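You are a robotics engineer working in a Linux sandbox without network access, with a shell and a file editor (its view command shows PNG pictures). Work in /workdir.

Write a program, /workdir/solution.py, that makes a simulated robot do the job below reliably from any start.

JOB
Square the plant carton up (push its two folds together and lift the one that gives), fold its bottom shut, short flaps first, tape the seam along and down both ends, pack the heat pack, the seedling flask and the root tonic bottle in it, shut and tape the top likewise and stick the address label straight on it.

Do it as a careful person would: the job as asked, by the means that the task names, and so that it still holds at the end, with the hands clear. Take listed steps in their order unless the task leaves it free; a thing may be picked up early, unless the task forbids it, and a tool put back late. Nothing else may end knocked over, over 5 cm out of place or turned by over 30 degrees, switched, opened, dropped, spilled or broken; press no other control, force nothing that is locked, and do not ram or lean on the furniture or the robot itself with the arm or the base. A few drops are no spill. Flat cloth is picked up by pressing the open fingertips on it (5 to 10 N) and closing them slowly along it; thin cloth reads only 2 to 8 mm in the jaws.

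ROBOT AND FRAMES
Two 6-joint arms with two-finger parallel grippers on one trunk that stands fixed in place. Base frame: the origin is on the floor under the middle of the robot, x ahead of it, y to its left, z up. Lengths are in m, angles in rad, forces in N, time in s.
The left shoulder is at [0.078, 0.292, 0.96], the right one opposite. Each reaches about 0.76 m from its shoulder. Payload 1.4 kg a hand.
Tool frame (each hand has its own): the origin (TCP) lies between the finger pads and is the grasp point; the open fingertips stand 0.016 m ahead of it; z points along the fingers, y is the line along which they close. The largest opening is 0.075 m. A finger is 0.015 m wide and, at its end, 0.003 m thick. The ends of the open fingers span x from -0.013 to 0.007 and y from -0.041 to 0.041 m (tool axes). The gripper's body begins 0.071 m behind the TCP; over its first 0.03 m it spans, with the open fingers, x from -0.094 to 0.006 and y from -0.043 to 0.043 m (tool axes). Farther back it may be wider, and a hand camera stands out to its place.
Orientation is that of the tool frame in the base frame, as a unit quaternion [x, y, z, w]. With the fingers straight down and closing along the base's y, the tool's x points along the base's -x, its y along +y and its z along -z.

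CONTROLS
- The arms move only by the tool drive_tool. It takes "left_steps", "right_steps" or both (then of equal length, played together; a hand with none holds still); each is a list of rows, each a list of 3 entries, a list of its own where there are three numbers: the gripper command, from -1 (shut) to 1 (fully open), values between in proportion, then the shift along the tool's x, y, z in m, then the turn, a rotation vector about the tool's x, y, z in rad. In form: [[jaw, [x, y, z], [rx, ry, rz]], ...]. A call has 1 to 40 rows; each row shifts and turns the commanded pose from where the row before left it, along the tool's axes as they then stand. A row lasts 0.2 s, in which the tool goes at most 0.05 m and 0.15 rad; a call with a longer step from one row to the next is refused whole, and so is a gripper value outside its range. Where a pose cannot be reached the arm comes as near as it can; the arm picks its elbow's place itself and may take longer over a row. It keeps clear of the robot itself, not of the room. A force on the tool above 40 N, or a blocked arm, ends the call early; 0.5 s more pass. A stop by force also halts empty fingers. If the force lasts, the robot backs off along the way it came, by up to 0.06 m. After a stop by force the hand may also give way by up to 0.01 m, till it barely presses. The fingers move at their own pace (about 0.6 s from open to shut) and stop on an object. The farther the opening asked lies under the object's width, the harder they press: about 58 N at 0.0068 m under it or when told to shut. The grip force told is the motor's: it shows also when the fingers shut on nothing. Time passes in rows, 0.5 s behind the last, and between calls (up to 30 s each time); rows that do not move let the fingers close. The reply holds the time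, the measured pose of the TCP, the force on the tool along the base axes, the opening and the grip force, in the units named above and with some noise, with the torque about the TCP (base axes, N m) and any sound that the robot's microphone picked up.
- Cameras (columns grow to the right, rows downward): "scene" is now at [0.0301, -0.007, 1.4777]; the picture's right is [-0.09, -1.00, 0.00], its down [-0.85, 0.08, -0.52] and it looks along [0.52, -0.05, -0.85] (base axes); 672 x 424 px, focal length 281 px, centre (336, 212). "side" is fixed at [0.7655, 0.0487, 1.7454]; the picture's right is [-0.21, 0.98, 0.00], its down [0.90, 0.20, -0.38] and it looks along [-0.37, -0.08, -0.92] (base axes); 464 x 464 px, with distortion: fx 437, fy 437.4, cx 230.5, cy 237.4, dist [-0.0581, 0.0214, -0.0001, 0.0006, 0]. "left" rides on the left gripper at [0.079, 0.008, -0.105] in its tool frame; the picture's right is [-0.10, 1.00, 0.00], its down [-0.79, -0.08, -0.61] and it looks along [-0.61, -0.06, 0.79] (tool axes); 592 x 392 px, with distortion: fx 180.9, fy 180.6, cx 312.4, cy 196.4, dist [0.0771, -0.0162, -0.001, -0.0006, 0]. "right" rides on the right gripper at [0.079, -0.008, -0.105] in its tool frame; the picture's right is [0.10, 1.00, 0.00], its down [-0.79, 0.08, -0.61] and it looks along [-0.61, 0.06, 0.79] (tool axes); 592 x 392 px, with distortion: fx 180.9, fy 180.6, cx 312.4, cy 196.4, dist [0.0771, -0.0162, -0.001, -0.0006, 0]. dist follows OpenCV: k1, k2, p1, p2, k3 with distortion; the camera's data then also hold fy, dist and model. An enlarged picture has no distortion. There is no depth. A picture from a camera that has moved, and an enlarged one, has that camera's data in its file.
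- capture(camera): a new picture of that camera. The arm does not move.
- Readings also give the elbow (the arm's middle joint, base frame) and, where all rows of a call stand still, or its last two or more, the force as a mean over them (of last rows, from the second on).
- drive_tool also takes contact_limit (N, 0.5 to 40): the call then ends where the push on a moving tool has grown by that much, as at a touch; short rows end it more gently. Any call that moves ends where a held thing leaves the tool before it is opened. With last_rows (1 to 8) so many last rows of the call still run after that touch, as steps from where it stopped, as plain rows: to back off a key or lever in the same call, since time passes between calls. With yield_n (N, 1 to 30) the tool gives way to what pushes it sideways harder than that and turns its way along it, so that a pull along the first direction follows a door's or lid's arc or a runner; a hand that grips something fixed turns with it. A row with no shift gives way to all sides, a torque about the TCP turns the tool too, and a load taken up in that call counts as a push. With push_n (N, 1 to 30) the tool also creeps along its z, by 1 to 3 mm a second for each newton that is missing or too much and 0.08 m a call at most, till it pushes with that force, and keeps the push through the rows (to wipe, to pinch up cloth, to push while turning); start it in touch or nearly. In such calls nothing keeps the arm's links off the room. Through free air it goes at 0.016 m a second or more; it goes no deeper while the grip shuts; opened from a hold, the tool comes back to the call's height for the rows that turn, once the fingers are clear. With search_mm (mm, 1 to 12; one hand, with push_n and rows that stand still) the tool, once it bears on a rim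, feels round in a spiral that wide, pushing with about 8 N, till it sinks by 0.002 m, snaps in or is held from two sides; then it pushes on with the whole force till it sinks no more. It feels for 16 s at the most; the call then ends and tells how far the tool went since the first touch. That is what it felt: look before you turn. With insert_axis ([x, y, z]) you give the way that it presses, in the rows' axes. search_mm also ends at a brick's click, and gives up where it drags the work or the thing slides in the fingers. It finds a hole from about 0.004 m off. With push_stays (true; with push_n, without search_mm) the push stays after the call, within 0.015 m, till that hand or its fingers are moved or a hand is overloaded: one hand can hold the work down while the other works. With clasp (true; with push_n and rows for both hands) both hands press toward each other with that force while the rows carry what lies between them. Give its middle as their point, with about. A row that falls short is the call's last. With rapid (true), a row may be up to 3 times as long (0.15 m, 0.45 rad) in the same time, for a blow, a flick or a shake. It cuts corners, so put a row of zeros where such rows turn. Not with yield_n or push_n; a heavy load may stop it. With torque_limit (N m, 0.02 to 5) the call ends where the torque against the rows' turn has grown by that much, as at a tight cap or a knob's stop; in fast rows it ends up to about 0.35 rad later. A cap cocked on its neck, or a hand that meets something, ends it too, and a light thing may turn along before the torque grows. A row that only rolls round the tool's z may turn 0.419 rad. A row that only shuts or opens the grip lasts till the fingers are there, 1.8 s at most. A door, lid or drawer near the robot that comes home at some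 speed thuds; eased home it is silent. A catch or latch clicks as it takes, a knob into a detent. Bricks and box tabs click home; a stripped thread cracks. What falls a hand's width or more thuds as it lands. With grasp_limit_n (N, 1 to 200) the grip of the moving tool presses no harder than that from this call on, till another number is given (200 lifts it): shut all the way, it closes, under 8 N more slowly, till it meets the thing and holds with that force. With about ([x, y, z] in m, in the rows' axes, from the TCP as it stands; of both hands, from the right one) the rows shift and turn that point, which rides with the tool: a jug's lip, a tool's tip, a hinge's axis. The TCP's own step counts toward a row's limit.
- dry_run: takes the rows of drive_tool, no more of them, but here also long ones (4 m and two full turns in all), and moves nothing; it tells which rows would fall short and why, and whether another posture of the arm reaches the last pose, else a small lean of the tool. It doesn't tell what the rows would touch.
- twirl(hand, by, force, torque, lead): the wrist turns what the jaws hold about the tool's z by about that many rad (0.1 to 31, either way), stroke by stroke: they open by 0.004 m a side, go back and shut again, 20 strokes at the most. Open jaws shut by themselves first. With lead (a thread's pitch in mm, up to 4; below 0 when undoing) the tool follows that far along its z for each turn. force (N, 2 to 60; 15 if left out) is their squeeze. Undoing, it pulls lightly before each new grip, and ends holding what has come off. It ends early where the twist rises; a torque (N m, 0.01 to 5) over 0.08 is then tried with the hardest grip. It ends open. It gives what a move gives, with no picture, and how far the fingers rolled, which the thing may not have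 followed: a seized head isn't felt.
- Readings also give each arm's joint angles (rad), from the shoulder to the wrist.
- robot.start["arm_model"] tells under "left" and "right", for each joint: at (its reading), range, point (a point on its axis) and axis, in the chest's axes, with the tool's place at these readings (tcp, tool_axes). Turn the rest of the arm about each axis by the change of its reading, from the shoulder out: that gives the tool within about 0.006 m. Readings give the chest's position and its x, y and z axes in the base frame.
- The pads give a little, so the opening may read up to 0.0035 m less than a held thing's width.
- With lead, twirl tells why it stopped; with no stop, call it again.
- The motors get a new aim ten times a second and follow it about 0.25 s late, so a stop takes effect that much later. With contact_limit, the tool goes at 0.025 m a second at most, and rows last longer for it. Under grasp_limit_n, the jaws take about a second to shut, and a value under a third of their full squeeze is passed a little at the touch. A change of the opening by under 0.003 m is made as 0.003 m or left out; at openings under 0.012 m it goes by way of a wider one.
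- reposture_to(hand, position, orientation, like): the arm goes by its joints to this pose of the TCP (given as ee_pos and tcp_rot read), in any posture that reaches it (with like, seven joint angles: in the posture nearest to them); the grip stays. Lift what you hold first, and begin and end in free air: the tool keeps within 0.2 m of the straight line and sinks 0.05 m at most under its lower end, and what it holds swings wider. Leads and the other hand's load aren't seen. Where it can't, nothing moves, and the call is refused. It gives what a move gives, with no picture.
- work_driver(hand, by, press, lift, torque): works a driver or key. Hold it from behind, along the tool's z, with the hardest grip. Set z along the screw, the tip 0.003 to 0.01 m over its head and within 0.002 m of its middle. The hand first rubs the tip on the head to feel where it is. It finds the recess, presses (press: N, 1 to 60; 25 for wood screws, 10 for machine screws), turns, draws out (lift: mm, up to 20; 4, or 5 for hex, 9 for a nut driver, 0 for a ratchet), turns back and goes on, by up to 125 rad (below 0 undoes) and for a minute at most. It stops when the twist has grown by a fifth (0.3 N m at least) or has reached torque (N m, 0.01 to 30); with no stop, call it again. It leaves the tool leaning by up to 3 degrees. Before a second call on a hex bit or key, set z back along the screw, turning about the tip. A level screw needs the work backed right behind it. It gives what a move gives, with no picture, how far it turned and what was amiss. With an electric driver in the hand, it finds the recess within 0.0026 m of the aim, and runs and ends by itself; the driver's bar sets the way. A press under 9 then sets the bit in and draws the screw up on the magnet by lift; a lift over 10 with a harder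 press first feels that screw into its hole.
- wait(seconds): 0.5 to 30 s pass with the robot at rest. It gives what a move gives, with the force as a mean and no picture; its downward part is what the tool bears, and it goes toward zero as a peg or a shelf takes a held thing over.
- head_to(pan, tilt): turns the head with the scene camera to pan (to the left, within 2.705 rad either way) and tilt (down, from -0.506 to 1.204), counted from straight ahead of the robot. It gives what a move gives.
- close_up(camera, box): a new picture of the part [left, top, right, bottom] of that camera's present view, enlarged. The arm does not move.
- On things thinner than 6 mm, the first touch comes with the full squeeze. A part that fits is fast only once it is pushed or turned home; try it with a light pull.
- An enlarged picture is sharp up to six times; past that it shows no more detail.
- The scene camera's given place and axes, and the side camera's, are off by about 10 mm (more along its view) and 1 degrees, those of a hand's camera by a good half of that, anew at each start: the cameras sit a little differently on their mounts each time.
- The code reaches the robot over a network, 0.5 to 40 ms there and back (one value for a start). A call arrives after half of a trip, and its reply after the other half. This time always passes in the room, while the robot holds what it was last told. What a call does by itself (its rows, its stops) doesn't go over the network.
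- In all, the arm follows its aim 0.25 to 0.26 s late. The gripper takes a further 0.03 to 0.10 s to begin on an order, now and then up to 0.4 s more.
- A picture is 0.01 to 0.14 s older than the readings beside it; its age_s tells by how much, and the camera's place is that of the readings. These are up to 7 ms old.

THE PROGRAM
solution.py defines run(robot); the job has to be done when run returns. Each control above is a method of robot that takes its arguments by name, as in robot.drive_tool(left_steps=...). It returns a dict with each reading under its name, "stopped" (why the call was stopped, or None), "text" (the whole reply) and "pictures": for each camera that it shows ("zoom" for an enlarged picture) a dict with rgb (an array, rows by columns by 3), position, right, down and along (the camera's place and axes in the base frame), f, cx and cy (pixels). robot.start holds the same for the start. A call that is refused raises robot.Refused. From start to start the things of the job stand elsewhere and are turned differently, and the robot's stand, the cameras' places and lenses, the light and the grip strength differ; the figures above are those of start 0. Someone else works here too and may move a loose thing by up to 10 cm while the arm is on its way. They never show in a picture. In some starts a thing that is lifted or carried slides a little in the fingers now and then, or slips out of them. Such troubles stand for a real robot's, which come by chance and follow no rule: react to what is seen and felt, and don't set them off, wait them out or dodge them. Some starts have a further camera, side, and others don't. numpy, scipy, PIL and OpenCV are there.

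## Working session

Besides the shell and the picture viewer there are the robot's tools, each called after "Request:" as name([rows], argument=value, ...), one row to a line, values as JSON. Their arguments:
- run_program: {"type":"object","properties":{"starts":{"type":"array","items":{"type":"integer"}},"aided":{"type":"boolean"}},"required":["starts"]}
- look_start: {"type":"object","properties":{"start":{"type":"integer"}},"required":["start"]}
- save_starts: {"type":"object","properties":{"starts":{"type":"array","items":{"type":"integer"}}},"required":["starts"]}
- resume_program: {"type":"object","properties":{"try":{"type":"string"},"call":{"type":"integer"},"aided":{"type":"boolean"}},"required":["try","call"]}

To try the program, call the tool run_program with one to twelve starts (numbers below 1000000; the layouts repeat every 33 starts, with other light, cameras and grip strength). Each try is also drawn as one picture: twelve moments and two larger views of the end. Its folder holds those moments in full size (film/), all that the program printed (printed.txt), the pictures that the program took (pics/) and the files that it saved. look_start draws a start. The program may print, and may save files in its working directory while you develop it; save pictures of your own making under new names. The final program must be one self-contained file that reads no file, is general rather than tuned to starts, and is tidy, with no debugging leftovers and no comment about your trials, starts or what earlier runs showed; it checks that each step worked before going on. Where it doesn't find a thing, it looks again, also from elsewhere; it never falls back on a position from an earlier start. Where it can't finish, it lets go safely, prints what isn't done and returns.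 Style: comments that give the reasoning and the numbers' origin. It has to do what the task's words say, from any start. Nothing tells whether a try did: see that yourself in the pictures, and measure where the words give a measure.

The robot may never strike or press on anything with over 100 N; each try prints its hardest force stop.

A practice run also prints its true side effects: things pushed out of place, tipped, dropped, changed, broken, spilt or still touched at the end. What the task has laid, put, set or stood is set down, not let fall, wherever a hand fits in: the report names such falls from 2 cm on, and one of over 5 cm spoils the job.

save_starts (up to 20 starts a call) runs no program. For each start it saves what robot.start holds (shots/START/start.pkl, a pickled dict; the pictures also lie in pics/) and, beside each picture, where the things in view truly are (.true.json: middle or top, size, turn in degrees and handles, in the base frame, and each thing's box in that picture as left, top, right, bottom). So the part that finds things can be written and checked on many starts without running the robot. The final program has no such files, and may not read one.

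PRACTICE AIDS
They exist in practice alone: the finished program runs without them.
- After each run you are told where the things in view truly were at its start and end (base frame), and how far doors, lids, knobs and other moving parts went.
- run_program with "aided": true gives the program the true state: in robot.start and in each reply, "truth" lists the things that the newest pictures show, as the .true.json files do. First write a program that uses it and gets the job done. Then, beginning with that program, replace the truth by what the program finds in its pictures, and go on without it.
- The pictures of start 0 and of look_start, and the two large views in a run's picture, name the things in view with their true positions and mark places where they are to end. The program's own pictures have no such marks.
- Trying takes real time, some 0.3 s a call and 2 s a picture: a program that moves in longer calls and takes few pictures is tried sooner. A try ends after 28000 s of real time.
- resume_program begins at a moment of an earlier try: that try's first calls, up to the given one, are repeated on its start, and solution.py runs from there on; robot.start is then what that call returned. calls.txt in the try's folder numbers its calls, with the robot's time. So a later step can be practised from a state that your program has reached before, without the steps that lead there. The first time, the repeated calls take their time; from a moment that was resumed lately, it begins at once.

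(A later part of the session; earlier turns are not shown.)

```bash
cd /workdir && cat src/l_pack.py src/x_job.py src/z_run.py
```

```text
# -------------------------------------------------------------------- packing
# Hand and camera together are 0.2 m long, and the carton 0.22 m. To reach its floor with the heat pack, the hand
# goes in lengthwise. Flask and bottle are tall enough for the camera to stay outside, over a long flap; they stand
# at mid-length, where the short flaps pass them by as they are creased.

ITEM_GRIP = 12          # N
PACKING_HEADING = rad(-37)      # of the carton's length: straight away from the left shoulder


def item_grip(name, slope, back, depth):
    """In the item's frame: the fingertips this far back from its middle and under its top."""
    return tip_pose(vec(-back, 0, HALF[name][2] - depth), pointing(0, rad(slope), math.pi), TIP_MIDDLE)


def width_at(name, grip):
    """The item's width in this grip: the bottle is narrower at its cap."""
    return 0.023 if name == "bottle" and grip is PACKING[name][0] else 2 * HALF[name][1]


def pushed(I, spot, d):
    """Where the heat pack comes to lie when this spot of it is pushed along d; its corners, 0.05 m out, take the friction."""
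    for _ in range(8):
        lever = np.cross(UP, I[:3, :3] @ spot)
        turn = lever @ d / 8 / (0.05 ** 2 + lever @ lever)
        I = pose(I[:3, 3] + d / 8 - turn * lever, rot(UP, turn) @ I[:3, :3])
    return I


# For each item: the grip, and the item's place in a frame on the carton's floor.
PACKING = {"heat pack": (item_grip("heat pack", 72, 0.025, 0.015), pose((0.058, -0.02, 0.018), rot(EX, rad(-8)))),
           "flask": (item_grip("flask", 93, 0, 0.016), pose((-0.002, 0.038, 0.040), rot(UP, rad(-90)))),
           "bottle": (item_grip("bottle", 90, 0, 0.013), pose((-0.014, -0.04, 0.043), rot(UP, rad(90))))}


class Packing(Taping):
    """The left hand puts the items in from above; those that stand too far off for that are fetched nearer first."""

    def floor(self):
        return shifted(level_frame(self.carton, 1), (TABLE + BOARD - self.carton.T[2, 3]) * UP)

    def room_at(self, arm, T, opening=MAX_OPENING):
        """The room at T and on the way up from it. The fingers alone may come close to the table."""
        if arm.margin(T) < 0.04:
            return -1.0
        body = self.balls(arm, T, opening)[len(self.held[arm.hand]) + FINGER_BALLS:]
        return min((body[:, 2] - body[:, 3]).min() - TABLE,
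                   *(self.gap(arm, P, ("table", "arm"), opening) for P in (T, self.above(arm, T, 0.03), self.above(arm, T, 0.06))))

    def above(self, arm, T, height):
        return lean_in(arm, shifted(T, height * UP))

    def plan_take(self, name, grips, skews=(0,)):
        """The room, the tool's pose and the grip for taking this item; of equal ones, the first grip."""
        arm, I, best = self.rig.left, self.things[name].T, (-1.0, None, None)
        turns = np.arange(0, 360, 12) if self.things[name].is_round else np.add.outer(skews, (0, 180)).ravel()
        for grip in grips:
            for turn in np.radians(turns):
                T = I @ pose(R=rot(UP, turn)) @ grip
                P = lean_in(arm, T)
                tilt = apart(P, T)[1]
                if tilt < rad(7):
                    best = max(best, (min(self.room_at(arm, P), 0.008) + 0.001 * min(arm.margin(P), 0.5) - 0.01 * tilt, P, grip), key=lambda b: b[0])
            if best[0] > 0.008:
                break
        return best

    def take(self, name, T, grip):
        arm, held = self.rig.left, inv(self.places[name]) @ T
        arm.jaw, arm.push_at = OPEN, TIP_MIDDLE
        height = 0.16 if name == "flask" else 0.08      # in the hand's shadow its cap is as grey as the table
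        T = self.reach_for(name, arm, lambda: (self.above(arm, self.places[name] @ held, height), self.places[name] @ held))
        arm.move(self.above(arm, T, 0.03))
        self.close_in(arm, name, T)
        self.pick_up(arm, name, grip, width_at(name, grip), ITEM_GRIP)
        self.held["left"] = placed_balls(inv(grip), shape_of(name, pose()).shell())
        arm.move(self.above(arm, T, 0.03), self.above(arm, T, 0.06), step=0.015)

    def set_down(self, name, I, grip, height, shove=np.zeros(3)):
        """Lower the item from this height to its place I, shove it on, let go of it with little play, and rise again.

        If the hand is held up on its way down, it tries a little to the item's side that faces the robot.
        """
        arm = self.rig.left
        for aside in (0, 0.008, 0.008):
            I = shifted(I, -aside * unit(vec(I[0, 3] - BASE_X, I[1, 3] - BASE_Y, 0)))
            way = [lean_in(arm, shifted(I @ grip, h * UP), I[:3, 3] + h * UP) for h in np.linspace(height, 0, 7)]
            self.travel(arm, way[0])
            arm.move(way[1])
            arm.settle(0.002)
            if DEBUG: DEBUG("over")
            arm.move(*way[2:], step=0.012)
            note("down", name, arm.read()[:3, 3] - arm.aim[:3, 3])
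            if arm.read()[2, 3] - arm.aim[2, 3] < 0.013:
                break
            arm.move(*way[-2::-1], step=0.02)
        else:
            raise Mishap("the %s does not get down to its place" % name)
        arm.settle(0.002, 2)
        arm.move_by(shove - 0.002 * UP, step=0.004)
        if DEBUG: DEBUG("in")
        if arm.opening() < 0.01:
            raise Mishap("the %s has slipped from the jaws" % name)
        self.laid(arm, I)
        arm.grip(jaw_for(arm.opening() + 0.011))
        if arm.is_squeezing():
            arm.grip(jaw_for(arm.opening() + 0.008))
        arm.move(*way[-2::-1], step=0.02)

    def plan_fetch(self, name):
        grips = [item_grip(name, slope, back, depth) for slope in (70, 60, 50, 42, 35, 28) for back, depth in
                 (((0, 0.03), (0, 0.042)) if self.things[name].is_round else ((0.02, 0.016), (0, 0.016), (-0.02, 0.016)))]
        return self.plan_take(name, grips, (0, -12, 12))

    def free_spot(self, name, grip, stored):
        """A spot far to the left, where this grip can set the item down, and the packing grip can take it and those stored."""
        arm, best = self.rig.left, (-1.0, None)
        others = [t for other, t in self.things.items() if other != name]
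        hands = [self.balls(arm, self.plan_take(other, [PACKING[other][0]])[1], MAX_OPENING) for other in stored]
        middles = [np.array([(*t.T[:3, 3], t.half[1] + 0.005)]) for t in others if t.is_round]
        for y in self.bench_edge - np.arange(0.035, 0.2, 0.02):
            for x in np.arange(self.table_edge + 0.04, 0.6, 0.02):
                I = pose((x, y, FRAME_Z[name]), rot(UP, math.atan2(y - BASE_Y, x - BASE_X)))
                item, worth = shape_of(name, I), 0.1 * y - 0.02 * abs(x - (0.55 if name == "heat pack" else 0.3))
                room = min(0.015, arm.margin(I @ PACKING[name][0]) / 8 + 0.005, arm.margin(I @ grip) / 8)
                if room + worth > best[0]:
                    room = min(room, clearance(item.shell(), others) - 0.005, *map(item.gap, hands + middles),
                               *(self.gap(arm, lean_in(arm, I @ g), ("table", "arm", name), MAX_OPENING) for g in (grip, PACKING[name][0])))
                    best = max(best, (room + worth, I, room), key=lambda b: b[0])
        note("spot", name, best[1][:2, 3], best[2])
        return best[1]

    def pushing_pose(self, point, d):
        """An arm, and the pose from which its shut fingertips can push this point of the heat pack along d."""
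        item, fingers = self.things["heat pack"], hand_balls(0.0)
        for arm in self.rig.arms:
            bearing = math.atan2(point[1] - SIDE[arm.hand] * BASE_Y, point[0] - BASE_X)
            for slope, roll in ((s, r) for s in (60, 50, 42, 36, 31, 27) for r in (180, 135, -135, 105, -105)):
                T = tip_pose(vec(*point[:2], TABLE + 0.008), pointing(bearing, rad(slope), rad(roll)))
                back = next((b for b in np.arange(0.01, 0.06, 0.004) if item.gap(placed_balls(shifted(T, -b * unit(d)), fingers)) > 0.005), 1.0)
                T, stroke = shifted(T, -back * unit(d)), d + 0.008 * unit(d)
                way = [shifted(T, s) for s in (0.03 * UP, *np.linspace(0 * d, stroke, 4))]
                skips = [("arm", "heat pack")] * 2 + [("arm", "heat pack", "carton")] * 3      # the flat carton is pushed along
                if min(map(arm.margin, way)) > 0.06 and min(self.gap(arm, P, skip, 0.0) for P, skip in zip(way, skips)) > 0.004:
                    return arm, T, stroke
        return None

    def nudge_heat_pack(self):
        """Where it lies too far off and crosswise for the jaws, push it nearer and round. Returns whether there was a way."""
        I, (a, b, _) = self.places["heat pack"], HALF["heat pack"]
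        others = [t for name, t in self.things.items() if name not in ("heat pack", "carton")]

        def cost(I):
            x, y = I[:2, 3] - (BASE_X, BASE_Y)
            crowded = max(0, 0.035 - clearance(shape_of("heat pack", I).shell(), others))
            return math.hypot(x, y) + 0.1 * math.sin(yaw_of(I) - math.atan2(y, x)) ** 2 + 3 * crowded

        spots = [(vec(u, s * b, 0), -s * EY) for s in (-1, 1) for u in (-0.034, -0.024, -0.012, 0, 0.012, 0.024, 0.034)]
        spots += [(vec(s * a, u, 0), -s * EX) for s in (-1, 1) for u in (-0.016, 0, 0.016)]
        strokes = [(spot, length * I[:3, :3] @ rot(UP, rad(slant)) @ inward)
                   for spot, inward in spots for slant in (-35, 0, 35) for length in (0.03, 0.05, 0.07)]
        gains = [cost(I) - cost(pushed(I, *stroke)) for stroke in strokes]
        # Near a corner the fingertips often slip off, so such a stroke counts half.
        ranked = sorted(zip(gains, strokes), key=lambda s: -s[0] * (0.5 if np.linalg.norm(s[1][0]) > math.hypot(0.03, b) else 1))
        for gain, (spot, d) in ranked:
            if gain > 0.005 and (plan := self.pushing_pose(apply(I, spot), d)):
                break
        else:
            return False
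        arm, T, stroke = plan
        note("nudge", arm.hand, I[:2, 3], math.degrees(yaw_of(I)), spot, d, cost(I), cost(pushed(I, spot, d)), math.degrees(yaw_of(pushed(I, spot, d))))
        arm.jaw, arm.push_at, held = SHUT, TIP_MIDDLE, inv(I) @ T
        T = self.reach_for("heat pack", arm, lambda: (self.above(arm, self.places["heat pack"] @ held, 0.07), self.places["heat pack"] @ held))
        arm.move(shifted(T, 0.025 * UP))
        arm.settle(0.002)
        arm.move(T, step=0.008)
        arm.settle(0.002, 2)
        if DEBUG: DEBUG("nudge")
        arm.move_by(stroke, step=0.006, push=0.5 * unit(d))
        if DEBUG: DEBUG("nudged")
        self.put("heat pack", pushed(self.places["heat pack"], spot, d))
        arm.move(self.above(arm, shifted(arm.aim, -0.006 * unit(d)), 0.04), step=0.012)
        return True

    def in_the_way(self, edge):
        """The items that do not stand to the left of edge, or not where the packing grip can take them."""
        return [name for name in ITEMS if name in self.places and
                (self.things[name].rim()[:, 1].min() < edge or self.plan_take(name, [PACKING[name][0]])[0] < 0.004)]

    def clear_table(self, edge):
        for _ in range(16):
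            plans = {name: self.plan_fetch(name) for name in self.in_the_way(edge)}
            stored = [name for name in ITEMS if name in self.places and name not in plans]
            if not plans:
                return True
            name = max(plans, key=lambda name: round(plans[name][0], 3) + 0.001 * self.places[name][1, 3])
            room, T, grip = plans[name]
            note("fetch", name, room)
            if room > 0.002:
                I = self.free_spot(name, grip, stored)
                self.take(name, T, grip)
                self.set_down(name, I, grip, 0.06)
            elif not ("heat pack" in plans and self.nudge_heat_pack()):
                break
            self.look_round()
        return False

    def pack(self, name):
        grip, place = PACKING[name]
        self.bring_carton(PACKING_SPOT, PACKING_HEADING, 0.025, rad(10))
        self.open_short_flaps()
        self.clear_table(0.0)
        room, T, _ = self.plan_take(name, [grip])
        if room < -0.004:
            raise Mishap("the hand finds no room at the %s" % name)
        self.take(name, T, grip)
        shove = 0.014 * (name == "heat pack") * self.floor()[:3, 0]       # against the far wall, to leave the bottle room
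        self.set_down(name, self.floor() @ place, grip, 0.21, shove)


# ------------------------------------------------------------- the whole job

class Job(Labelling):
    def __init__(self, robot):
        self.rig = Rig(robot)
        self.eyes = Eyes(self.rig)
        Room.__init__(self, self.rig)
        self.gun_home, self.free_up_to, self.taped, self.label_is_down = None, math.inf, set(), False

    def prepare(self):
        rig = self.rig
        rig.call("head_to", pan=0.1, tilt=1.0)
        rig.play({arm: arm.arc(PARK[arm.hand]) for arm in rig.arms})
        if not any(calibrate(rig, self.eyes) for _ in range(3)):
            raise Mishap("the cameras cannot be matched to the flat carton")
        self.set_carton(lying(flat_pose(*see_flat(self.eyes)[0]), FLAT_ANGLE))
        self.set_table(*find_table(self.eyes.look()))
        for name in PARTS:
            self.search(name)

    def draw_back(self, arm):
        """Take the push off, let go of the carton and rise clear of it."""
        arm.restart()
        if arm.load not in (None, "label") and self.has_lost(arm):
            self.laid(arm, arm.aim @ inv(self.taken[1]))
        if apart(arm.aim, PARK[arm.hand])[0] < 0.03:
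            return
        arm.move(arm.aim)
        if arm.load is None:
            arm.grip(max(arm.jaw, jaw_for(arm.opening() + 0.012)))
            arm.move(lean_in(arm, arm.aim @ pose((0, 0, -0.035))), step=0.012)
        for _ in range(10):
            if min(t.gap(self.balls(arm)) for t in self.things.values()) > 0.02:
                break
            arm.move(lean_in(arm, shifted(arm.aim, 0.025 * UP)))

    def let_go(self):
        """Draw the hands back and put down what the left one holds."""
        for arm in self.rig.arms:
            self.draw_back(arm)
        self.park(self.rig.right)
        if self.rig.left.load == "gun":
            self.lay_gun(*self.taken)
        elif self.rig.left.load:
            self.set_down(self.rig.left.load, *self.taken, 0.06)

    def recover(self):
        self.let_go()
        is_tube = abs(self.carton.T[2, 2]) < 0.5 and not self.taped
        self.look_round(shear=is_tube and self.carton.angle > rad(10))

    def do(self, step, has_worked):
        """Every step starts from what is seen, so after a mishap it can simply be begun again."""
        mishap = None
        for _ in range(7):
            try:
                if mishap:
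                    self.recover()
                if not has_worked():
                    step()
                    self.look_round()
                if has_worked():
                    return
                raise Mishap("it did not work")
            except (Mishap, self.rig.robot.Refused) as error:
                mishap = error
                note("MISHAP", str(error)[:150])
                if DEBUG: DEBUG("mishap")
        raise mishap

    def give_up(self):
        """Leave the place as tidy as may be, with the hands clear."""
        try:
            self.let_go()
            if self.gun_home is not None and not self.gun_is_home():
                self.carry_gun(self.gun_home)
            self.park()
        except (Mishap, self.rig.robot.Refused) as error:
            print("Could not tidy up, as %s." % error)

    def gun_is_ready(self):
        G = self.places["gun"]
        return G[1, 3] > self.bench_edge and self.rig.left.margin(G @ WORK_GRIP) > 0.02

    def gun_is_home(self):
        d, a = apart(self.places["gun"], self.gun_home)
        return d < 0.025 and a < rad(12)

    def make_room(self):
        flat = self.carton.as_flat()
        y = self.flat_goal(vec(*flat[:2, 3], yaw_of(flat)))[1]
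        note("room", y, self.bench_edge - y)
        self.free_up_to = min(y + FLAT_HALF[1] + 0.125, self.bench_edge - 0.16)
        if not self.clear_table(self.free_up_to):
            self.lay_flat_carton()
            if not self.clear_table(self.free_up_to):
                raise Mishap("an item cannot be reached")

    def stand_bottom_up(self):
        if self.carton.angle < rad(80):
            self.square_up()
        self.turn_carton(0, FOLDING_SPOT)

    def tape(self):
        if not self.gun_is_ready():
            self.carry_gun(self.crosswise())
        if self.is_untaped():
            self.bring_carton(TAPING_SPOT, TAPING_HEADING, 0.015, rad(5))
        self.take_gun(WORK_GRIP)
        self.raise_gun()
        self.tape_seam()
        self.lay_gun(*self.taken)

    def closing(self, end, name):
        def folded(flap):
            return self.carton.flaps[end][flap] > rad(40)

        return [("fold the %s's short flaps in" % name, self.fold_short_flaps, lambda: folded(RIGHT)),
                ("crease the %s's far flap" % name, self.crease_far_flap, lambda: folded(FRONT) or folded(BACK)),
                ("crease the %s's near flap" % name, self.crease_near_flap, lambda: folded(FRONT) and folded(BACK)),
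                ("shut and tape the " + name, self.tape, lambda: all((end, stretch) in self.taped for stretch in STRETCHES))]

    def steps(self):
        """What is to be done, how, and the test that it has worked."""
        return [("lay the tape gun ready", lambda: self.carry_gun(self.crosswise()), self.gun_is_ready),
                ("make room", self.make_room, lambda: not self.in_the_way(self.free_up_to)),
                ("square the carton up", self.square_up, lambda: self.carton.angle > rad(86)),
                ("stand it bottom up", self.stand_bottom_up, lambda: self.carton.T[2, 2] < -0.9),
                *self.closing(BOTTOM, "bottom"),
                ("tip it on end", lambda: self.turn_carton(1, TIPPING_SPOT), lambda: self.carton.T[2, 2] > -0.5),
                ("stand it upright", lambda: self.right_carton(self.spot(PACKING_SPOT), PACKING_HEADING), lambda: self.carton.T[2, 2] > 0.9),
                *(("pack the " + name, partial(self.pack, name), lambda name=name: name not in self.places) for name in PACKING),
                *self.closing(TOP, "top"),
                ("put the tape gun back", lambda: self.carry_gun(self.gun_home), self.gun_is_home),
                ("stick the label on", self.stick_label, lambda: self.label_on_carton() is not None),
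                ("press it down", self.press_label, lambda: self.label_is_down)]


def run(robot):
    job = Job(robot)
    steps = job.steps()
    try:
        job.prepare()
        while steps:
            job.do(*steps[0][1:])
            del steps[0]
    except Exception as error:      # whatever went wrong, the hands must not stay where they are
        print("Stopped, as %s. Not done: %s." % (error, "; ".join(name for name, _, _ in steps)))
        job.give_up()
```

```bash
cd /workdir && cat src/c_see.py src/d_room.py src/g_job.py
```

```text
# ------------------------------------------------------------------- cameras

TABLE = 0.74            # height of the work top in the base frame


class View:
    """A picture with its camera: T holds the picture's right, down and along as columns."""

    def __init__(self, picture, T=None):
        self.rgb = picture["rgb"]
        if T is None:
            u, _, vt = np.linalg.svd(np.column_stack([picture["right"], picture["down"], picture["along"]]))
            T = pose(picture["position"], u @ vt)
        self.T = T
        self.f = vec(picture["f"], picture.get("fy", picture["f"]))
        self.c = vec(picture["cx"], picture["cy"]) - 0.5
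        self.dist = np.array(picture["dist"], float) if picture.get("dist") is not None else None
        self.size = vec(self.rgb.shape[1], self.rgb.shape[0])

    def project(self, points, T=None):
        p = apply(inv(self.T if T is None else T), points)
        n = p[..., :2] / np.maximum(p[..., 2:], 1e-3)
        if self.dist is not None:
            k1, k2, p1, p2, _ = self.dist
            x, y = n[..., 0], n[..., 1]
            r2 = np.minimum(x * x + y * y, 4.0)
            k = 1 + k1 * r2 + k2 * r2 * r2
            n = np.stack([x * k + 2 * p1 * x * y + p2 * (r2 + 2 * x * x),
                          y * k + p1 * (r2 + 2 * y * y) + 2 * p2 * x * y], -1)
        return n * self.f + self.c

    def sample(self, image, points):
        """The image (this view's size) looked up at a grid of points in the base frame."""
        uv = self.project(points).astype(np.float32)
        return cv2.remap(image, uv[..., 0], uv[..., 1], cv2.INTER_LINEAR)

    def box_round(self, points, margin=0.1):
        uv = self.project(points)
        low, high = uv.min(0), uv.max(0)
        pad = margin * (high - low).max()
        return [*np.maximum(low - pad, 0), *np.minimum(high + pad, self.size)]


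def blur(image, sigma):
    return cv2.GaussianBlur(image, (0, 0), sigma)


def hsv_of(rgb):
    """Hue (degrees), saturation and value (0 to 1) once the grey of the work top is made neutral."""
    f = blur(rgb.astype(np.float32), 0.8) / 255
    top, low = f.max(2), f.min(2)
    grey = f[(top - low < 0.25 * top) & (top > 0.3) & (top < 0.9)]
    if len(grey) > 500:
        tint = np.median(grey, 0)
        f = f * (tint.mean() / tint).astype(np.float32)
    return cv2.split(cv2.cvtColor(f, cv2.COLOR_RGB2HSV))


def warmth(rgb):
    """Red less blue: high on lit card, low on the work top, the print, shadows and the robot."""
    f = rgb.astype(np.float32)
    return f[..., 0] - f[..., 2]


def along_edges(edges, spacing=0.008):
    """Sample points, tangents and inward directions of edges given as (from, to, inward)."""
    points, tangents, inward = [], [], []
    for a, b, inside in edges:
        a, b = np.asarray(a, float), np.asarray(b, float)
        n = max(2, int(np.linalg.norm(b - a) / spacing))
        points += [a + (b - a) * (i + 0.5) / n for i in range(n)]
        tangents += [unit(b - a)] * n
        inward += [np.asarray(inside, float)] * n
    return np.array(points), np.array(tangents), np.array(inward)


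def find_edges(view, image, points, tangents, inward, reach, least, usable=None):
    """For each model point, the nearest strong step of the image across its edge, rising inward.

    Returns which points found one, where (pixels), and the edge's normal in the picture.
    """
    uv = view.project(points)
    t = view.project(points + 1e-3 * tangents) - uv
    t /= np.maximum(np.linalg.norm(t, axis=1, keepdims=True), 1e-9)
    normal = np.column_stack([-t[:, 1], t[:, 0]])
    normal *= np.where(np.sum((view.project(points + 1e-3 * inward) - uv) * normal, 1) < 0, -1, 1)[:, None]
    s = np.arange(-reach - 1.5, reach + 1.51, 0.5)
    grid = (uv[:, None] + s[None, :, None] * normal[:, None]).astype(np.float32)
    profile = sum(cv2.remap(image, *np.moveaxis(grid + k * t[:, None].astype(np.float32), 2, 0), cv2.INTER_LINEAR)
                  for k in (-1, 0, 1)) / 3
    rise = profile[:, 4:] - profile[:, :-4]
    s = s[2:-2]
    best = np.argmax((rise * (1 - 0.5 * (s / (reach + 0.5)) ** 2))[:, 1:-1], 1) + 1
    rows = np.arange(len(uv))
    a, b, c = rise[rows, best - 1], rise[rows, best], rise[rows, best + 1]
    peak = s[best] + 0.25 * np.clip((a - c) / np.minimum(a - 2 * b + c, -1e-6), -1, 1)
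    found = uv + peak[:, None] * normal
    ok = (b > least) & np.all((grid[:, [0, -1]] > 1) & (grid[:, [0, -1]] < view.size - 2), (1, 2))
    if usable is not None:
        ok &= cv2.remap(usable.astype(np.uint8), *np.moveaxis(grid, 2, 0), cv2.INTER_NEAREST).min(1) > 0
    return ok, found, normal


def robust_fit(residual, x, sigma, rounds=3, scale=0.7):
    """Gauss-Newton on residual(x) in pixels with Cauchy weights; sigma is each unknown's spread about 0."""
    x, sigma = np.array(x, float), np.asarray(sigma, float)
    for _ in range(rounds):
        r = residual(x)
        J = np.column_stack([(residual(x + e) - r) / 1e-5 for e in np.eye(len(x)) * 1e-5])
        for _ in range(4):
            w = 1 / (1 + (r / scale) ** 2) / scale ** 2
            step = -np.linalg.solve(J.T @ (J * w[:, None]) + np.diag(sigma ** -2), J.T @ (w * r) + x / sigma ** 2)
            x, r = x + step, r + J @ step
    return x


def nudged(T, x):
    """T shifted by x[:3] and turned by x[3:6] in its own axes."""
    return T @ pose(x[:3], cv2.Rodrigues(np.array(x[3:6], float))[0])


def flat_pose(x, y, yaw, z=TABLE):
    return pose((x, y, z), rot(UP, yaw))


def yaw_of(T):
    return math.atan2(T[1, 0], T[0, 0])


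# ---------------------------------------------------------- the flat carton
# Measured on the carton: inside 0.22 x 0.15, walls 0.111 high, flaps 0.075, board 0.0035 thick.
# Flat, its frame has x toward the top flaps (the printed arrow), y to the left and z = 0 on the work top.

LENGTH, WIDTH, HEIGHT, FLAP, BOARD = 0.22, 0.15, 0.111, 0.0755, 0.0035
FLAT_HALF = ((HEIGHT + 2 * FLAP) / 2, (LENGTH + WIDTH) / 2)
FLAT_TOP = 0.0125


def flat_edges():
    """Edges of the upper layer and of the printed arrow, with the side on which the lit card lies."""
    z, h = FLAT_TOP, FLAT_HALF[0]
    edges = []
    for s in (1, -1):
        edges += [((s * h, -0.180, z), (s * h, 0.030, z), -s * EX),
                  ((s * 0.060, -0.182, z), (s * 0.128, -0.182, z), EY),
                  ((s * 0.060, 0.032, z), (s * 0.126, 0.032, z), -EY),
                  ((s * 0.060, 0.039, z - 0.0005), (s * 0.124, 0.039, z - 0.0005), EY),
                  ((s * 0.060, 0.182, 0.0075), (s * 0.124, 0.182, 0.0075), -EY),
                  ((-0.029, s * 0.0056, z), (0.003, s * 0.0056, z), s * EY),
                  ((0.0065, s * 0.0164, z), (0.032, s * 0.001, z), s * EY)]
    edges += [((-0.05, -0.185, z), (0.05, -0.185, z), EY)]
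    return along_edges(edges, 0.006)


def card_mask(view):
    h, s, v = hsv_of(view.rgb)
    return ((h > 18) & (h < 42) & (s > 0.30) & (s < 0.72) & (v > 0.22)).astype(np.float32)


def plan_grid(x0, x1, y0, y1, z, cell):
    xs, ys = np.arange(x0, x1, cell), np.arange(y0, y1, cell)
    return np.stack(np.broadcast_arrays(xs[:, None], ys[None, :], z), -1)


def find_rectangle(mask, grid, half, yaws, rim):
    """Where in a plan view a rectangle is fullest and the rim round it emptiest: (x, y, turn), fill less rim."""
    cell = grid[1, 0, 0] - grid[0, 0, 0]
    k = np.arange(-math.ceil((math.hypot(*half) + rim) / cell), math.ceil((math.hypot(*half) + rim) / cell) + 1) * cell
    best = (None, -1.0)
    for yaw in yaws:
        c, s = math.cos(yaw), math.sin(yaw)
        out = np.maximum(np.abs(c * k[:, None] + s * k) - half[0], np.abs(c * k - s * k[:, None]) - half[1])
        inside = np.clip(0.5 - out / cell, 0, 1)
        ring = np.clip(0.5 - (out - rim) / cell, 0, 1) - inside
        score = cv2.filter2D(mask, -1, inside / inside.sum() - ring / ring.sum(), borderType=cv2.BORDER_CONSTANT)
        row, col = np.unravel_index(np.argmax(score), score.shape)
        if score[row, col] > best[1]:
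            best = (vec(*grid[row, col, :2], yaw), score[row, col])
    return best


def find_flat(view):
    """The card-coloured patch of the flat carton's size, or None."""
    grid = plan_grid(0.15, 0.80, -0.45, 0.50, TABLE + FLAT_TOP, 0.003)
    place, score = find_rectangle(view.sample(card_mask(view), grid), grid, FLAT_HALF, np.radians(np.arange(-60, 61, 2)),
                                  0.03)
    return place if score > 0.7 else None


def fit_flat(view, guess, usable=None):
    """x, y and turn of the flat carton from its edges."""
    points, tangents, inward = flat_edges()
    image, x = blur(warmth(view.rgb), 0.8), np.zeros(3)
    for reach in (14, 7, 3):
        C = flat_pose(*(guess + x))
        ok, found, normal = find_edges(view, image, apply(C, points), tangents @ C[:3, :3].T, inward @ C[:3, :3].T,
                                       reach, 8, usable)
        x = robust_fit(lambda x: np.sum((view.project(apply(flat_pose(*(guess + x)), points)) - found) * normal, 1)[ok],
                       x, (0.05, 0.05, 0.3), scale=reach / 4)
    return guess + x


# ----------------------------------------------------------------- clearance
# The gripper's outline was measured in enlarged pictures. Each finger is a wedge, straight along the
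# tool's +x side, where the camera stands out on its stalk.

FINGER = ((0.016, -0.003, 0.008, 0.003), (0.005, -0.014, 0.009, 0.004), (-0.006, -0.025, 0.010, 0.006),
          (-0.023, -0.043, 0.010, 0.015), (-0.040, -0.062, 0.010, 0.025), (-0.052, -0.090, 0.010, 0.028),
          (-0.066, -0.090, 0.010, 0.030))  # z, from x, to x, thickness


def hand_balls(opening):
    """Balls (x, y, z, radius) in the tool frame that stand for the gripper."""
    balls = [(x, s * (opening / 2 + y), z, 0.0) for z, x0, x1, thick in FINGER for s in (-1, 1) for y in (0, thick)
             for x in np.linspace(x0, x1, 2 + int((x1 - x0) / 0.03))]
    balls += [(x, y, -0.077, 0.010) for x in (-0.085, -0.057, -0.028, 0.0) for y in (-0.035, -0.012, 0.012, 0.035)]
    balls += [(-0.044, 0, z, 0.031) for z in (-0.10, -0.125)] + [(-0.08, 0, -0.098, 0.014)]
    balls += [(x, 0, -0.122, 0.008) for x in (-0.005, 0.012, 0.029, 0.046, 0.063)] + [(0.087, 0, -0.117, 0.021)]
    return np.array(balls)


FINGER_BALLS = np.count_nonzero(hand_balls(0)[:, 3] == 0)       # these come first


def arm_balls(hand, q):
    """Balls that stand for the wrist's motors and the two links."""
    _, (_, shoulder, elbow, pitch, wrist, _), axes = chain(hand, q)
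    balls = [(*wrist, 0.042), (*pitch, 0.045)] + [(*(wrist + 0.04 * axes[4]), 0.04)]
    balls += [(*(pitch + (elbow - pitch) * s), 0.045) for s in np.arange(1, 6) / 5]
    return np.array(balls + [(*(elbow + (shoulder - elbow) * s), 0.05) for s in (0.25, 0.5, 0.75)])


def placed_balls(T, balls):
    return np.column_stack([apply(T, balls[:, :3]), balls[:, 3]])


def body_balls(hand, T, opening):
    return np.vstack([placed_balls(T, hand_balls(opening)), arm_balls(hand, ik(hand, T)[0])])


def balls_gap(a, b):
    return (np.linalg.norm(a[:, None, :3] - b[:, :3], axis=2) - a[:, 3:] - b[:, 3]).min()


class Thing:
    """A box, or an upright cylinder, about the pose T."""

    def __init__(self, T, half, is_round=False):
        self.T, self.half, self.is_round = T, np.asarray(half, float), is_round

    def gap(self, balls):
        p = np.abs((balls[:, :3] - self.T[:3, 3]) @ self.T[:3, :3])
        if self.is_round:
            p = np.column_stack([np.hypot(p[:, 0], p[:, 1]) - self.half[0], p[:, 2] - self.half[2]])
        else:
            p = p - self.half
        return (np.linalg.norm(np.maximum(p, 0), axis=1) + np.minimum(p.max(1), 0) - balls[:, 3]).min()

    def rim(self):
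        """Points round its upper edge."""
        if self.is_round:
            return placed_balls(self.T, np.array([(math.cos(a), math.sin(a), 1, 0) for a in np.arange(16) * math.pi / 8]) * (*self.half, 0))
        return self.footprint() + vec(0, 0, self.half[2], 0)

    def shell(self):
        """Points round its top, its middle and its foot."""
        top = self.rim() if self.is_round else self.rim()[::2]
        return np.vstack([top - vec(0, 0, s * self.half[2], 0) for s in (0, 1, 2)])

    def footprint(self):
        """Balls along its outline, at half its height."""
        if self.is_round:
            return np.array([[*self.T[:3, 3], self.half[0]]])
        s = np.linspace(-1, 1, 9)
        return placed_balls(self.T, np.array([(a, b, 0, 0) for a in s for b in s if 1 in (abs(a), abs(b))]) * (*self.half, 0))


# The robot's own platform, head pole and arm columns, fitted to what dry_run refuses.
OWN_BODY = [Thing(pose((0.0, 0.0, 0.75)), (0.16, 0.48, 0.10)), Thing(pose((0.0, 0.0, 1.1)), (0.045, 0.045, 0.5), True)]
OWN_COLUMNS = [Thing(pose((BASE_X, s * BASE_Y, 0.9)), (0.045, 0.045, 0.13), True) for s in (1, -1)]


def own_gap(balls):
    return min(clearance(balls, OWN_BODY), clearance(balls[:-4], OWN_COLUMNS))      # the last balls are the upper arm


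def clearance(balls, things):
    return min((t.gap(balls) for t in things), default=1.0)


def tip_pose(point, R, at=(0.002, 0.0, TIP)):
    """The tool pose with axes R whose point at (the shut fingertips, unless given) lies at point."""
    return pose(point - R @ np.asarray(at, float), R)


def pointing(heading, slope, roll):
    """Tool axes with the fingers toward heading and down by slope; at roll 0 the camera is on top."""
    return rot(UP, heading) @ rot(EY, slope) @ frame(EX, -EY) @ rot(UP, roll)


def lean_in(arm, T, point=None):
    """T, tipped about point, or its own origin, toward the arm's shoulder by as little as brings it well within reach."""
    point = T[:3, 3] if point is None else point
    axis = np.cross(point - (BASE_X, SIDE[arm.hand] * BASE_Y, 0), UP)
    tipped = (turned(T, point, axis, a) for a in np.radians(np.arange(0, 42, 2)))
    return next((P for P in tipped if arm.margin(P) > 0.1), T)


# ---------------------------------------------------------- moving about safely

class Room:
    """What stands where, and ways for the arms that keep off it."""

    def __init__(self, rig):
        self.rig = rig
        self.things, self.places = {}, {}       # the shapes to keep off, and the loose things' own frames
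        self.held = {hand: np.zeros((0, 4)) for hand in HANDS}      # balls in the tool frame for what a hand carries

    def other(self, arm):
        return self.rig.right if arm is self.rig.left else self.rig.left

    def balls(self, arm, T=None, opening=None):
        T = arm.aim if T is None else T
        opening = max(arm.opening(), (arm.jaw + 1) / 2 * MAX_OPENING) if opening is None else opening
        return np.vstack([placed_balls(T, self.held[arm.hand]), body_balls(arm.hand, T, opening)])

    def beside(self, arm):
        """The other arm, both where it is and where it is told to be: the robot's own check goes by the latter."""
        other = self.other(arm)
        return np.vstack([self.balls(other), body_balls(other.hand, other.told, other.opening())])

    def hiding(self):
        return np.vstack([self.balls(arm, arm.read()) for arm in self.rig.arms])

    def gaps(self, arm, T, skip=(), opening=None, beside=None):
        """The room (m) that the arm has at T: to its joints' ends, the robot's body, the other arm and each thing."""
        balls = self.balls(arm, T, opening)
        gaps = [arm.margin(T) / 8, own_gap(balls) - 0.015]
        if "arm" not in skip:
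            gaps.append(balls_gap(balls, self.beside(arm) if beside is None else beside))
        if "table" not in skip:
            gaps.append((balls[:, 2] - balls[:, 3]).min() - TABLE)
        return vec(*gaps, *(t.gap(balls) for name, t in self.things.items() if name not in skip))

    def gap(self, *args):
        return self.gaps(*args).min()

    def travel(self, arm, T, skip=()):
        """Swing to T, by way of other poses if the direct way comes nearer to anything than its two ends do."""
        if arm.margin(T) < -0.02:
            raise Mishap("the %s arm cannot reach where it has to go" % arm.hand)
        start, beside, rng = arm.aim, self.beside(arm), np.random.default_rng(0)
        ends = np.minimum(self.gaps(arm, start, skip), self.gaps(arm, T, skip))
        need = np.minimum(ends - 0.003, np.r_[0.01, 0.015, 0.045, [0.03] * (len(ends) - 3)])
        lifts = [vec(*d) for d in ((0, 0, 0.06), (0, 0, 0.12), (-0.04, 0, 0.2), (-0.04, 0.08 * SIDE[arm.hand], 0.06))]
        routes = [[]] + [[shifted(P, d)] for d in lifts for P in (T, start)]
        routes += [[shifted(start, a), shifted(T, b)] for a in lifts for b in lifts]
        routes += [[shifted(start, d), PARK[arm.hand], shifted(T, d)] for d in lifts]
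        a, b = arm.solve(start)[0], arm.solve(T)[0]
        routes += [[arm.tool_at(q + rng.normal(0, 0.35, 6) - vec(0, 0.2, 0, 0, 0, 0)) for q in middles]
                   for middles in [[(a + b) / 2]] * 40 + [[a, b]] * 80]
        best, way = -1.0, None
        for ways in routes:
            if any(arm.margin(P) < 0.05 for P in ways):
                continue
            path, spare = sum((arm.arc(B, A) for A, B in zip([start] + ways, ways + [T])), []), 0.0
            for P in path:
                spare = min(spare, (self.gaps(arm, P, skip, None, beside) - need).min())
                if spare <= best:
                    break
            if spare > best:
                best, way = spare, path
            if best == 0:
                break
        if best < -0.015:
            raise Mishap("the %s arm finds no free way" % arm.hand)
        self.rig.play({arm: way})

    def park(self, *arms):
        for arm in arms or self.rig.arms:
            if apart(arm.aim, PARK[arm.hand])[0] > 0.02:
                self.travel(arm, PARK[arm.hand])
            arm.confirm_told()

    def carton_room(self, states):
        """The least room between the carton, in these states, and the other things."""
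        points = np.vstack([t.shell() for name, t in self.things.items() if name != "carton"] + [vec(9, 0, 0, 0)])
        return min(carton.hull().gap(points) for carton in states)

    def room_on(self, arm, way, cartons, opening, floor, pinched=None):
        """The least room along a way on which the fingertips, and nothing else, touch the carton.

        Near the tips the room is counted in proportion, as an angle. Gives up once it is under floor.
        """
        room = min(arm.margin(T) for T in way) / 8
        depth = (TIP - hand_balls(opening)[:, 2]) / 0.07
        for T, carton in zip(way, cartons):
            if room < floor:
                break
            balls = self.balls(arm, T, opening)[len(self.held[arm.hand]):]
            gaps = carton.gaps(balls)
            if pinched is not None:
                gaps[:FINGER_BALLS] = carton.gaps(balls[:FINGER_BALLS], pinched)
            gaps[:len(depth)] = np.where(depth > 0.2, gaps[:len(depth)] / np.clip(depth, 0.2, 1), 1)
            room = min(room, gaps.min(), self.gap(arm, T, ("arm", "carton"), opening))
        return room

    def best_ways(self, options, cartons, openings, enough=0.02, pinched=None):
        """Of each arm's ways (a pose for each of these states of the carton) the one, or the pair, with most room.

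        The options come in the order of preference. Returns the index for each arm, and the room.
        """
        ranked = []
        for arm, ways in options.items():
            rooms, opening = [], openings[arm]
            for way in ways:
                rooms.append(min(enough, self.room_on(arm, way, cartons, opening, max(rooms, default=-1) - 0.012, pinched)))
                if rooms.count(enough) == 12:
                    break
            ranked.append([(i, rooms[i], [self.balls(arm, T, opening) for T in ways[i]])
                           for i in sorted(range(len(rooms)), key=lambda i: -rooms[i])[:12]])
        if len(ranked) == 1:
            return ranked[0][0][:2]
        best = (None, None, -1.0)
        for i, room_i, balls_i in ranked[0]:
            for k, room_k, balls_k in ranked[1]:
                if min(room_i, room_k) > best[2]:
                    room = min(room_i, room_k, min(map(balls_gap, balls_i, balls_k)) - 0.015)
                    best = max(best, (i, k, room), key=lambda b: b[2])
        return best
```

```bash
cd /workdir && cat src/b_rig.py; sed -n 1,134p src/a_kin.py
```

```text
# ------------------------------------------------------------------- motion

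HANDS = ("left", "right")
OPEN, SHUT, PINCH = 1.0, -1.0, -0.96       # the last leaves 0.0015 m, less than the card's thickness
MAX_OPENING = 0.075
TIP = 0.016                                 # the fingertips' place along the tool's z
STIFFNESS = vec(80, 80, 80, 12, 12, 12)     # N m per rad: each joint's torque over its lag, from the readings
LAG = vec(0.004, 0.011, 0.009, 0.010, 0.010, 0.008)     # rad by which friction holds each joint back
MOST_GIVE = vec(0.098, 0.31)                # m and rad: a tool that stands farther short of its command counts as blocked


class Mishap(Exception):
    """A step did not work, but may do so when it is tried again from a new look."""


def jaw_for(width):
    return float(np.clip(2 * width / MAX_OPENING - 1, -1, 1))


def line(A, B, step=0.03, turn=0.12):
    """Poses from A (left out) to B, no more than step (m) and turn (rad) apart."""
    d, a = apart(A, B)
    n = max(1, math.ceil(max(d / step, a / turn) - 1e-6))
    return [blend(A, B, (i + 1) / n) for i in range(n)]


def through(A, ways, step=0.03, turn=0.12):
    out = []
    for B in ways:
        out += line(A, B, step, turn)
        A = B
    return out


class Arm:
    """One arm, steered by true tool poses in the base frame.

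    The motors' readings differ from true poses by the joints' zero offsets and a shift of the whole arm.
    The joints are soft springs with friction, so the command is the aim plus what each joint will lag by:
    its friction, the load's weight and the push that is wanted.
    """

    def __init__(self, rig, hand):
        self.rig, self.hand = rig, hand
        self.offset, self.shift = np.zeros(6), np.zeros(3)
        self.jaw = jaw_for(self.opening())
        self.weight, self.weight_at = 0.0, np.zeros(3)
        self.push_at = vec(0, 0, TIP)       # where in the tool frame a push acts
        self.load = None                    # the name of what the jaws hold
        self.told, self.told_is_sure = self.motor_pose(), True
        self.restart()

    def restart(self):
        """Aim at where the arm is, with no push, as at the start and after a stop."""
        self.aim = self.read()
        self.lead, self.trim = np.zeros(6), np.zeros(6)
        self.push = np.zeros(3)

    def confirm_told(self):
        """In free air: give the commanded pose outright, for after a stop it is only known roughly."""
        if not self.told_is_sure:
            self.rig.call("reposture_to", hand=self.hand, position=self.told[:3, 3].tolist(),
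                          orientation=Rotation.from_matrix(self.told[:3, :3]).as_quat().tolist())
            self.told_is_sure = True

    def motor_pose(self):
        reply = self.rig.reply
        return pose(reply[self.hand + "_ee_pos"], Rotation.from_quat(reply[self.hand + "_tcp_rot"]).as_matrix())

    def joints(self):
        return ik(self.hand, self.motor_pose())[0]

    def tool_at(self, q):
        return shifted(fk(self.hand, q + self.offset), self.shift)

    def read(self):
        return self.tool_at(self.joints())

    def solve(self, T):
        """The motors' angles for a true pose, and their margin to the joints' ends."""
        q, margin = ik(self.hand, shifted(T, -self.shift), self.offset)
        return q - self.offset, margin

    def margin(self, T):
        return self.solve(T)[1]

    def set_offset(self, offset, shift):
        q = self.solve(self.aim)[0]
        self.offset, self.shift = offset, shift
        self.aim = self.tool_at(q)

    def opening(self):
        return self.rig.reply[self.hand + "_opening"]

    def force(self):
        return np.array(self.rig.reply[self.hand + "_contact_force"])

    def is_squeezing(self):
        """Jaws that are told to stop just short of shut press only if something is between them."""
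        return self.rig.reply[self.hand + "_gripper_force"] > 3

    def is_empty(self):
        return self.load is None and self.jaw != PINCH

    def command(self, T, push):
        """Take T as the next aim; returns the motor pose to ask for."""
        q = self.solve(T)[0]
        change = q - self.solve(self.aim)[0]
        self.aim = T
        self.lead = np.clip(self.lead + 10 * change, -LAG, LAG)
        self.trim = self.trim * math.exp(-np.linalg.norm(change) / 0.5)     # a trim holds near its posture only
        tool, points, axes = chain(self.hand, q + self.offset)
        moment = (np.cross(apply(tool, self.push_at) - points, push)
                  + np.cross(apply(tool, self.weight_at) - points, self.weight * UP))
        give = np.sum(axes * moment, 1) / STIFFNESS
        give += self.lead + self.trim
        q = q + give / max(1.0, *(apart(tool, fk(self.hand, q + self.offset + give)) / MOST_GIVE))
        return fk(self.hand, np.clip(q, Q_LOW + 0.005, Q_HIGH - 0.005))

    def move(self, *ways, step=0.03, turn=0.12, push=None, **options):
        """Along straight lines; the push (N, base axes) changes evenly to the one given, or to none."""
        return self.rig.play({self: through(self.aim, ways, step, turn)}, {self: push}, **options)

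    def move_by(self, d, **options):
        return self.move(shifted(self.aim, d), **options)

    def arc(self, T, start=None):
        """The path to T that is straight in the joints; unlike a straight line it never leaves their range."""
        a, b = self.solve(self.aim if start is None else start)[0], self.solve(T)[0]
        fine = [self.tool_at(a + (b - a) * s) for s in np.linspace(0, 1, 21)]
        worst = np.max([apart(A, B) for A, B in zip(fine, fine[1:])], axis=0)
        n = max(1, math.ceil(20 * max(worst[0] / 0.035, worst[1] / 0.11)))
        return [self.tool_at(a + (b - a) * (i + 1) / n) for i in range(n)]

    def swing(self, T):
        return self.rig.play({self: self.arc(T)})

    def grip(self, jaw, force=None):
        self.jaw = jaw
        options = {} if force is None else {"grasp_limit_n": force}
        self.rig.play({self: [self.aim]}, {self: self.push}, **options)
        return self.opening()

    def settle(self, tolerance=0.001, tries=4):
        """In free air: trim each joint until the tool reads its aim. If it does not follow, it touches something."""
        before = math.inf
        for _ in range(tries):
            d, a = apart(self.read(), self.aim)
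            if d < tolerance and a < 12 * tolerance or d > max(0.007, 0.8 * before):
                break
            before = d
            error = self.solve(self.aim)[0] - self.joints()
            off = np.abs(error) > tolerance * vec(1, 1, 1, 2, 2, 5)
            self.lead = np.where(off, 0.8 * LAG * np.sign(error), self.lead)
            self.trim = np.clip(self.trim + np.where(off, error, 0) * 0.9, -0.1, 0.1)
            aim = self.aim
            try:
                self.rig.play({self: [aim]}, {self: self.push})
            except Mishap as stop:      # a loaded arm that hardly moves can pass for blocked
                if "blocked" not in str(stop):
                    raise
                self.told = self.command(aim, self.push)
                self.confirm_told()
                break


class Rig:
    """The robot with its two arms and its last readings."""

    def __init__(self, robot):
        self.robot = robot
        self.reply = robot.start
        self.left, self.right = self.arms = [Arm(self, hand) for hand in HANDS]

    def arm(self, hand):
        return self.left if hand == "left" else self.right

    def call(self, name, **args):
        reply = getattr(self.robot, name)(**args)
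        if "left_ee_pos" in reply:
            self.reply = reply
        return reply

    def play(self, paths, pushes=None, **options):
        """Run each arm's poses, one a row, side by side; a push is one force to change to, or one for each row."""
        n, commands = max(len(p) for p in paths.values()), {}
        for arm, path in paths.items():
            push = (pushes or {}).get(arm)
            push = np.zeros(3) if push is None else np.asarray(push, float)
            pushed = push if push.ndim == 2 else np.linspace(arm.push, push, n + 1)[1:]
            commands[arm] = [arm.command(path[min(i, len(path) - 1)], pushed[i]) for i in range(n)]
            arm.push = pushed[-1]
        try:
            while n:
                held = {arm: [arm.told] * n for arm in self.arms}
                done = self.drive(commands, options)
                if self.reply["stopped"]:       # a harmless stop, after which both arms need their commands again
                    commands, done = {**held, **commands}, min(done, n - 1)
                commands, n = {arm: c[done:] for arm, c in commands.items()}, n - done
        except Mishap:
            for arm in self.arms if self.reply["stopped"] else paths:
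                arm.restart()
            raise

    def drive(self, commands, options):
        """Send as many of these motor poses as one call takes, and return how many are behind us.

        drive_tool's rows count from the commanded pose, which the robot does not tell, so it is tracked here.
        """
        poses, ends = {arm: [arm.told] for arm in commands}, []
        for goals in zip(*commands.values()):
            parts = max(len(line(p[-1], T, 0.048, 0.145)) for p, T in zip(poses.values(), goals))
            if ends and ends[-1] + parts > 40:
                break
            for p, T in zip(poses.values(), goals):
                p += [blend(p[-1], T, (k + 1) / parts) for k in range(parts)]
            ends.append(len(p) - 1)
        reply = self.call("drive_tool", **options, **{
            arm.hand + "_steps": [[arm.jaw, D[:3, 3].tolist(), rotvec(D[:3, :3]).tolist()] for D in map(np.matmul, map(inv, p), p[1:])]
            for arm, p in poses.items()})
        # A stop ends the call, and so does a row that falls short.
        stop = re.match(r"stopped in row (\d+) \((left|right)", reply["stopped"] or "")
        short = {hand: (int(row), float(d), float(a)) for hand, row, d, a in re.findall(
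            r"(left|right) hand out of reach.*?row (\d+).*?short by ([\d.]+) m and ([\d.]+) rad", reply["text"])}
        row = int(stop[1]) if stop else min((s[0] for s in short.values()), default=ends[-1])
        for arm, p in poses.items():
            arm.told = p[row]
            if arm.hand in short:
                d, a = apart(p[row - 1], p[row])
                back = short[arm.hand][1] / d if d > 0.2 * a else short[arm.hand][2] / max(a, 1e-6)
                arm.told = blend(p[row], p[row - 1], min(1.0, back))
            arm.told_is_sure &= not short
        for arm in self.arms if reply["stopped"] else ():       # a stop resets both commands to the measured poses
            arm.told, arm.told_is_sure = arm.motor_pose(), False
        # Fingers that merely lose touch with something count as having lost a held thing, too.
        if reply["stopped"] and not (stop and "held thing" in reply["stopped"] and self.arm(stop[2]).is_empty()):
            raise Mishap(reply["stopped"])
        if any(d > 0.015 or a > 0.08 for _, d, a in short.values()):
            raise Mishap("an arm was held back short of its aim")
        return max(1, sum(end <= row for end in ends))

    def move_both(self, left, right, step=0.03, turn=0.12, pushes=(None, None), **options):
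        goals = dict(zip(self.arms, (left, right)))
        n = max(len(line(arm.aim, T, step, turn)) for arm, T in goals.items())
        return self.play({arm: [blend(arm.aim, T, (i + 1) / n) for i in range(n)] for arm, T in goals.items()},
                         dict(zip(self.arms, pushes)), **options)

    def picture(self, camera, box=None):
        if box is None:
            return self.call("capture", camera=camera)["pictures"][camera]
        return self.call("close_up", camera=camera, box=[int(round(v)) for v in box])["pictures"]["zoom"]
import copy
import math
import re
from functools import partial

import numpy as np
import cv2
from scipy.spatial.transform import Rotation

# ------------------------------------------------------------------ geometry

UP = np.array([0.0, 0.0, 1.0])
EX = np.array([1.0, 0.0, 0.0])
EY = np.array([0.0, 1.0, 0.0])
rad = math.radians


def vec(*a):
    return np.array(a, float)


def unit(v):
    v = np.asarray(v, float)
    return v / np.linalg.norm(v)


def rot(axis, angle):
    return cv2.Rodrigues(unit(axis) * angle)[0]


def rotvec(R):
    return Rotation.from_matrix(R).as_rotvec()


def wrap(a):
    return (a + math.pi) % (2 * math.pi) - math.pi


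def pose(p=0.0, R=np.eye(3)):
    T = np.eye(4)
    T[:3, :3] = R
    T[:3, 3] = p
    return T


def inv(T):
    return pose(-T[:3, :3].T @ T[:3, 3], T[:3, :3].T)


def apply(T, p):
    return np.asarray(p, float) @ T[:3, :3].T + T[:3, 3]


def shifted(T, d):
    return pose(T[:3, 3] + d, T[:3, :3])


def turned(T, point, axis, angle):
    """T turned about the line through point along axis."""
    R = rot(axis, angle)
    return pose(point + R @ (T[:3, 3] - point), R @ T[:3, :3])


def frame(z, y):
    """Tool axes with the fingers along z, closing as nearly as may be along y."""
    z = unit(z)
    y = unit(y - z * np.dot(y, z))
    return np.column_stack([np.cross(y, z), y, z])


def blend(A, B, s):
    R = A[:3, :3] @ cv2.Rodrigues(rotvec(A[:3, :3].T @ B[:3, :3]) * s)[0]
    return pose(A[:3, 3] + s * (B[:3, 3] - A[:3, 3]), R)


def apart(A, B):
    """Distance and angle between two poses."""
    return (np.linalg.norm(A[:3, 3] - B[:3, 3]), np.linalg.norm(rotvec(A[:3, :3].T @ B[:3, :3])))


# ---------------------------------------------------------------- kinematics
# Link lengths and joint ranges are those of robot.start["arm_model"], turned to the zero posture.
# Joints are kept here in one sense for both arms: yaw (to the left), shoulder, elbow, wrist pitch,
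# wrist yaw and roll.

SIDE = {"left": 1.0, "right": -1.0}
BASE_X, BASE_Y, SHOULDER_R, SHOULDER_Z = 0.06, 0.30, 0.02, 0.96
UPPER, FORE, FORE_BEND = 0.264, math.hypot(0.245, 0.06), math.atan2(0.06, 0.245)
WRIST, HAND_Z, HAND_X = 0.074, 0.1663, 0.044
Q_LOW = vec(-2.58, -1.536, 0.035, -1.536, -1.536, -2.059)
Q_HIGH = vec(2.58, 2.059, 3.054, 1.536, 1.536, 2.059)
TOOL_AT_ZERO = np.array([[0, 0, 1], [0, 1, 0], [-1, 0, 0]], float)


def chain(hand, q):
    """Tool pose, and a point and an axis of each joint."""
    R1 = rot(UP, q[0])
    side = R1[:, 1]
    base = vec(BASE_X, SIDE[hand] * BASE_Y, SHOULDER_Z)
    shoulder = base + SHOULDER_R * R1[:, 0]
    elbow = shoulder + UPPER * (R1 @ vec(math.sin(q[1]), 0, math.cos(q[1])))
    a = q[1] + q[2] - FORE_BEND
    pitch_joint = elbow + FORE * (R1 @ vec(math.sin(a), 0, math.cos(a)))
    R4 = R1 @ rot(EY, q[1] + q[2] + q[3] - math.pi / 2)
    wrist = pitch_joint + WRIST * R4[:, 0]
    R6 = R4 @ rot(UP, q[4]) @ rot(EX, q[5]) @ TOOL_AT_ZERO
    T = pose(wrist + HAND_Z * R6[:, 2] + HAND_X * R6[:, 0], R6)
    return (T, np.array([base, shoulder, elbow, pitch_joint, wrist, wrist]),
            np.array([UP, side, side, side, R4[:, 2], R6[:, 2]]))


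def fk(hand, q):
    return chain(hand, q)[0]


def ik(hand, T, offset=0.0):
    """Joints for a tool pose (elbow up), and by how many rad they keep off their ends (< 0: out of reach)."""
    w = T[:3, 3] - HAND_Z * T[:3, 2] - HAND_X * T[:3, 0] - (BASE_X, SIDE[hand] * BASE_Y, SHOULDER_Z)
    yaw = math.atan2(w[1], w[0])
    c, s = math.cos(yaw), math.sin(yaw)
    M = np.array([[c, s, 0], [-s, c, 0], [0, 0, 1]]) @ T[:3, :3] @ TOOL_AT_ZERO.T
    pitch = math.atan2(-M[2, 0], M[0, 0])
    r = math.hypot(w[0], w[1]) - SHOULDER_R - WRIST * math.cos(pitch)
    z = w[2] + WRIST * math.sin(pitch)
    d = math.hypot(r, z)
    bend = math.acos(min(1.0, max(-1.0, (d * d - UPPER ** 2 - FORE ** 2) / (2 * UPPER * FORE))))
    q2 = math.atan2(r, z) - math.atan2(FORE * math.sin(bend), UPPER + FORE * math.cos(bend))
    q3 = bend + FORE_BEND
    q = vec(yaw, q2, q3, wrap(pitch - q2 - q3 + math.pi / 2), math.asin(min(1.0, max(-1.0, M[1, 0]))),
            math.atan2(-M[1, 2], M[1, 1]))
    margin = min((q - offset - Q_LOW).min(), (Q_HIGH - q + offset).min())
    # A stretched elbow is stiff to steer, so the last centimetres of reach count as a joint's end too.
    return q, min(margin, (UPPER + FORE - 0.004 - d) * 10)
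```

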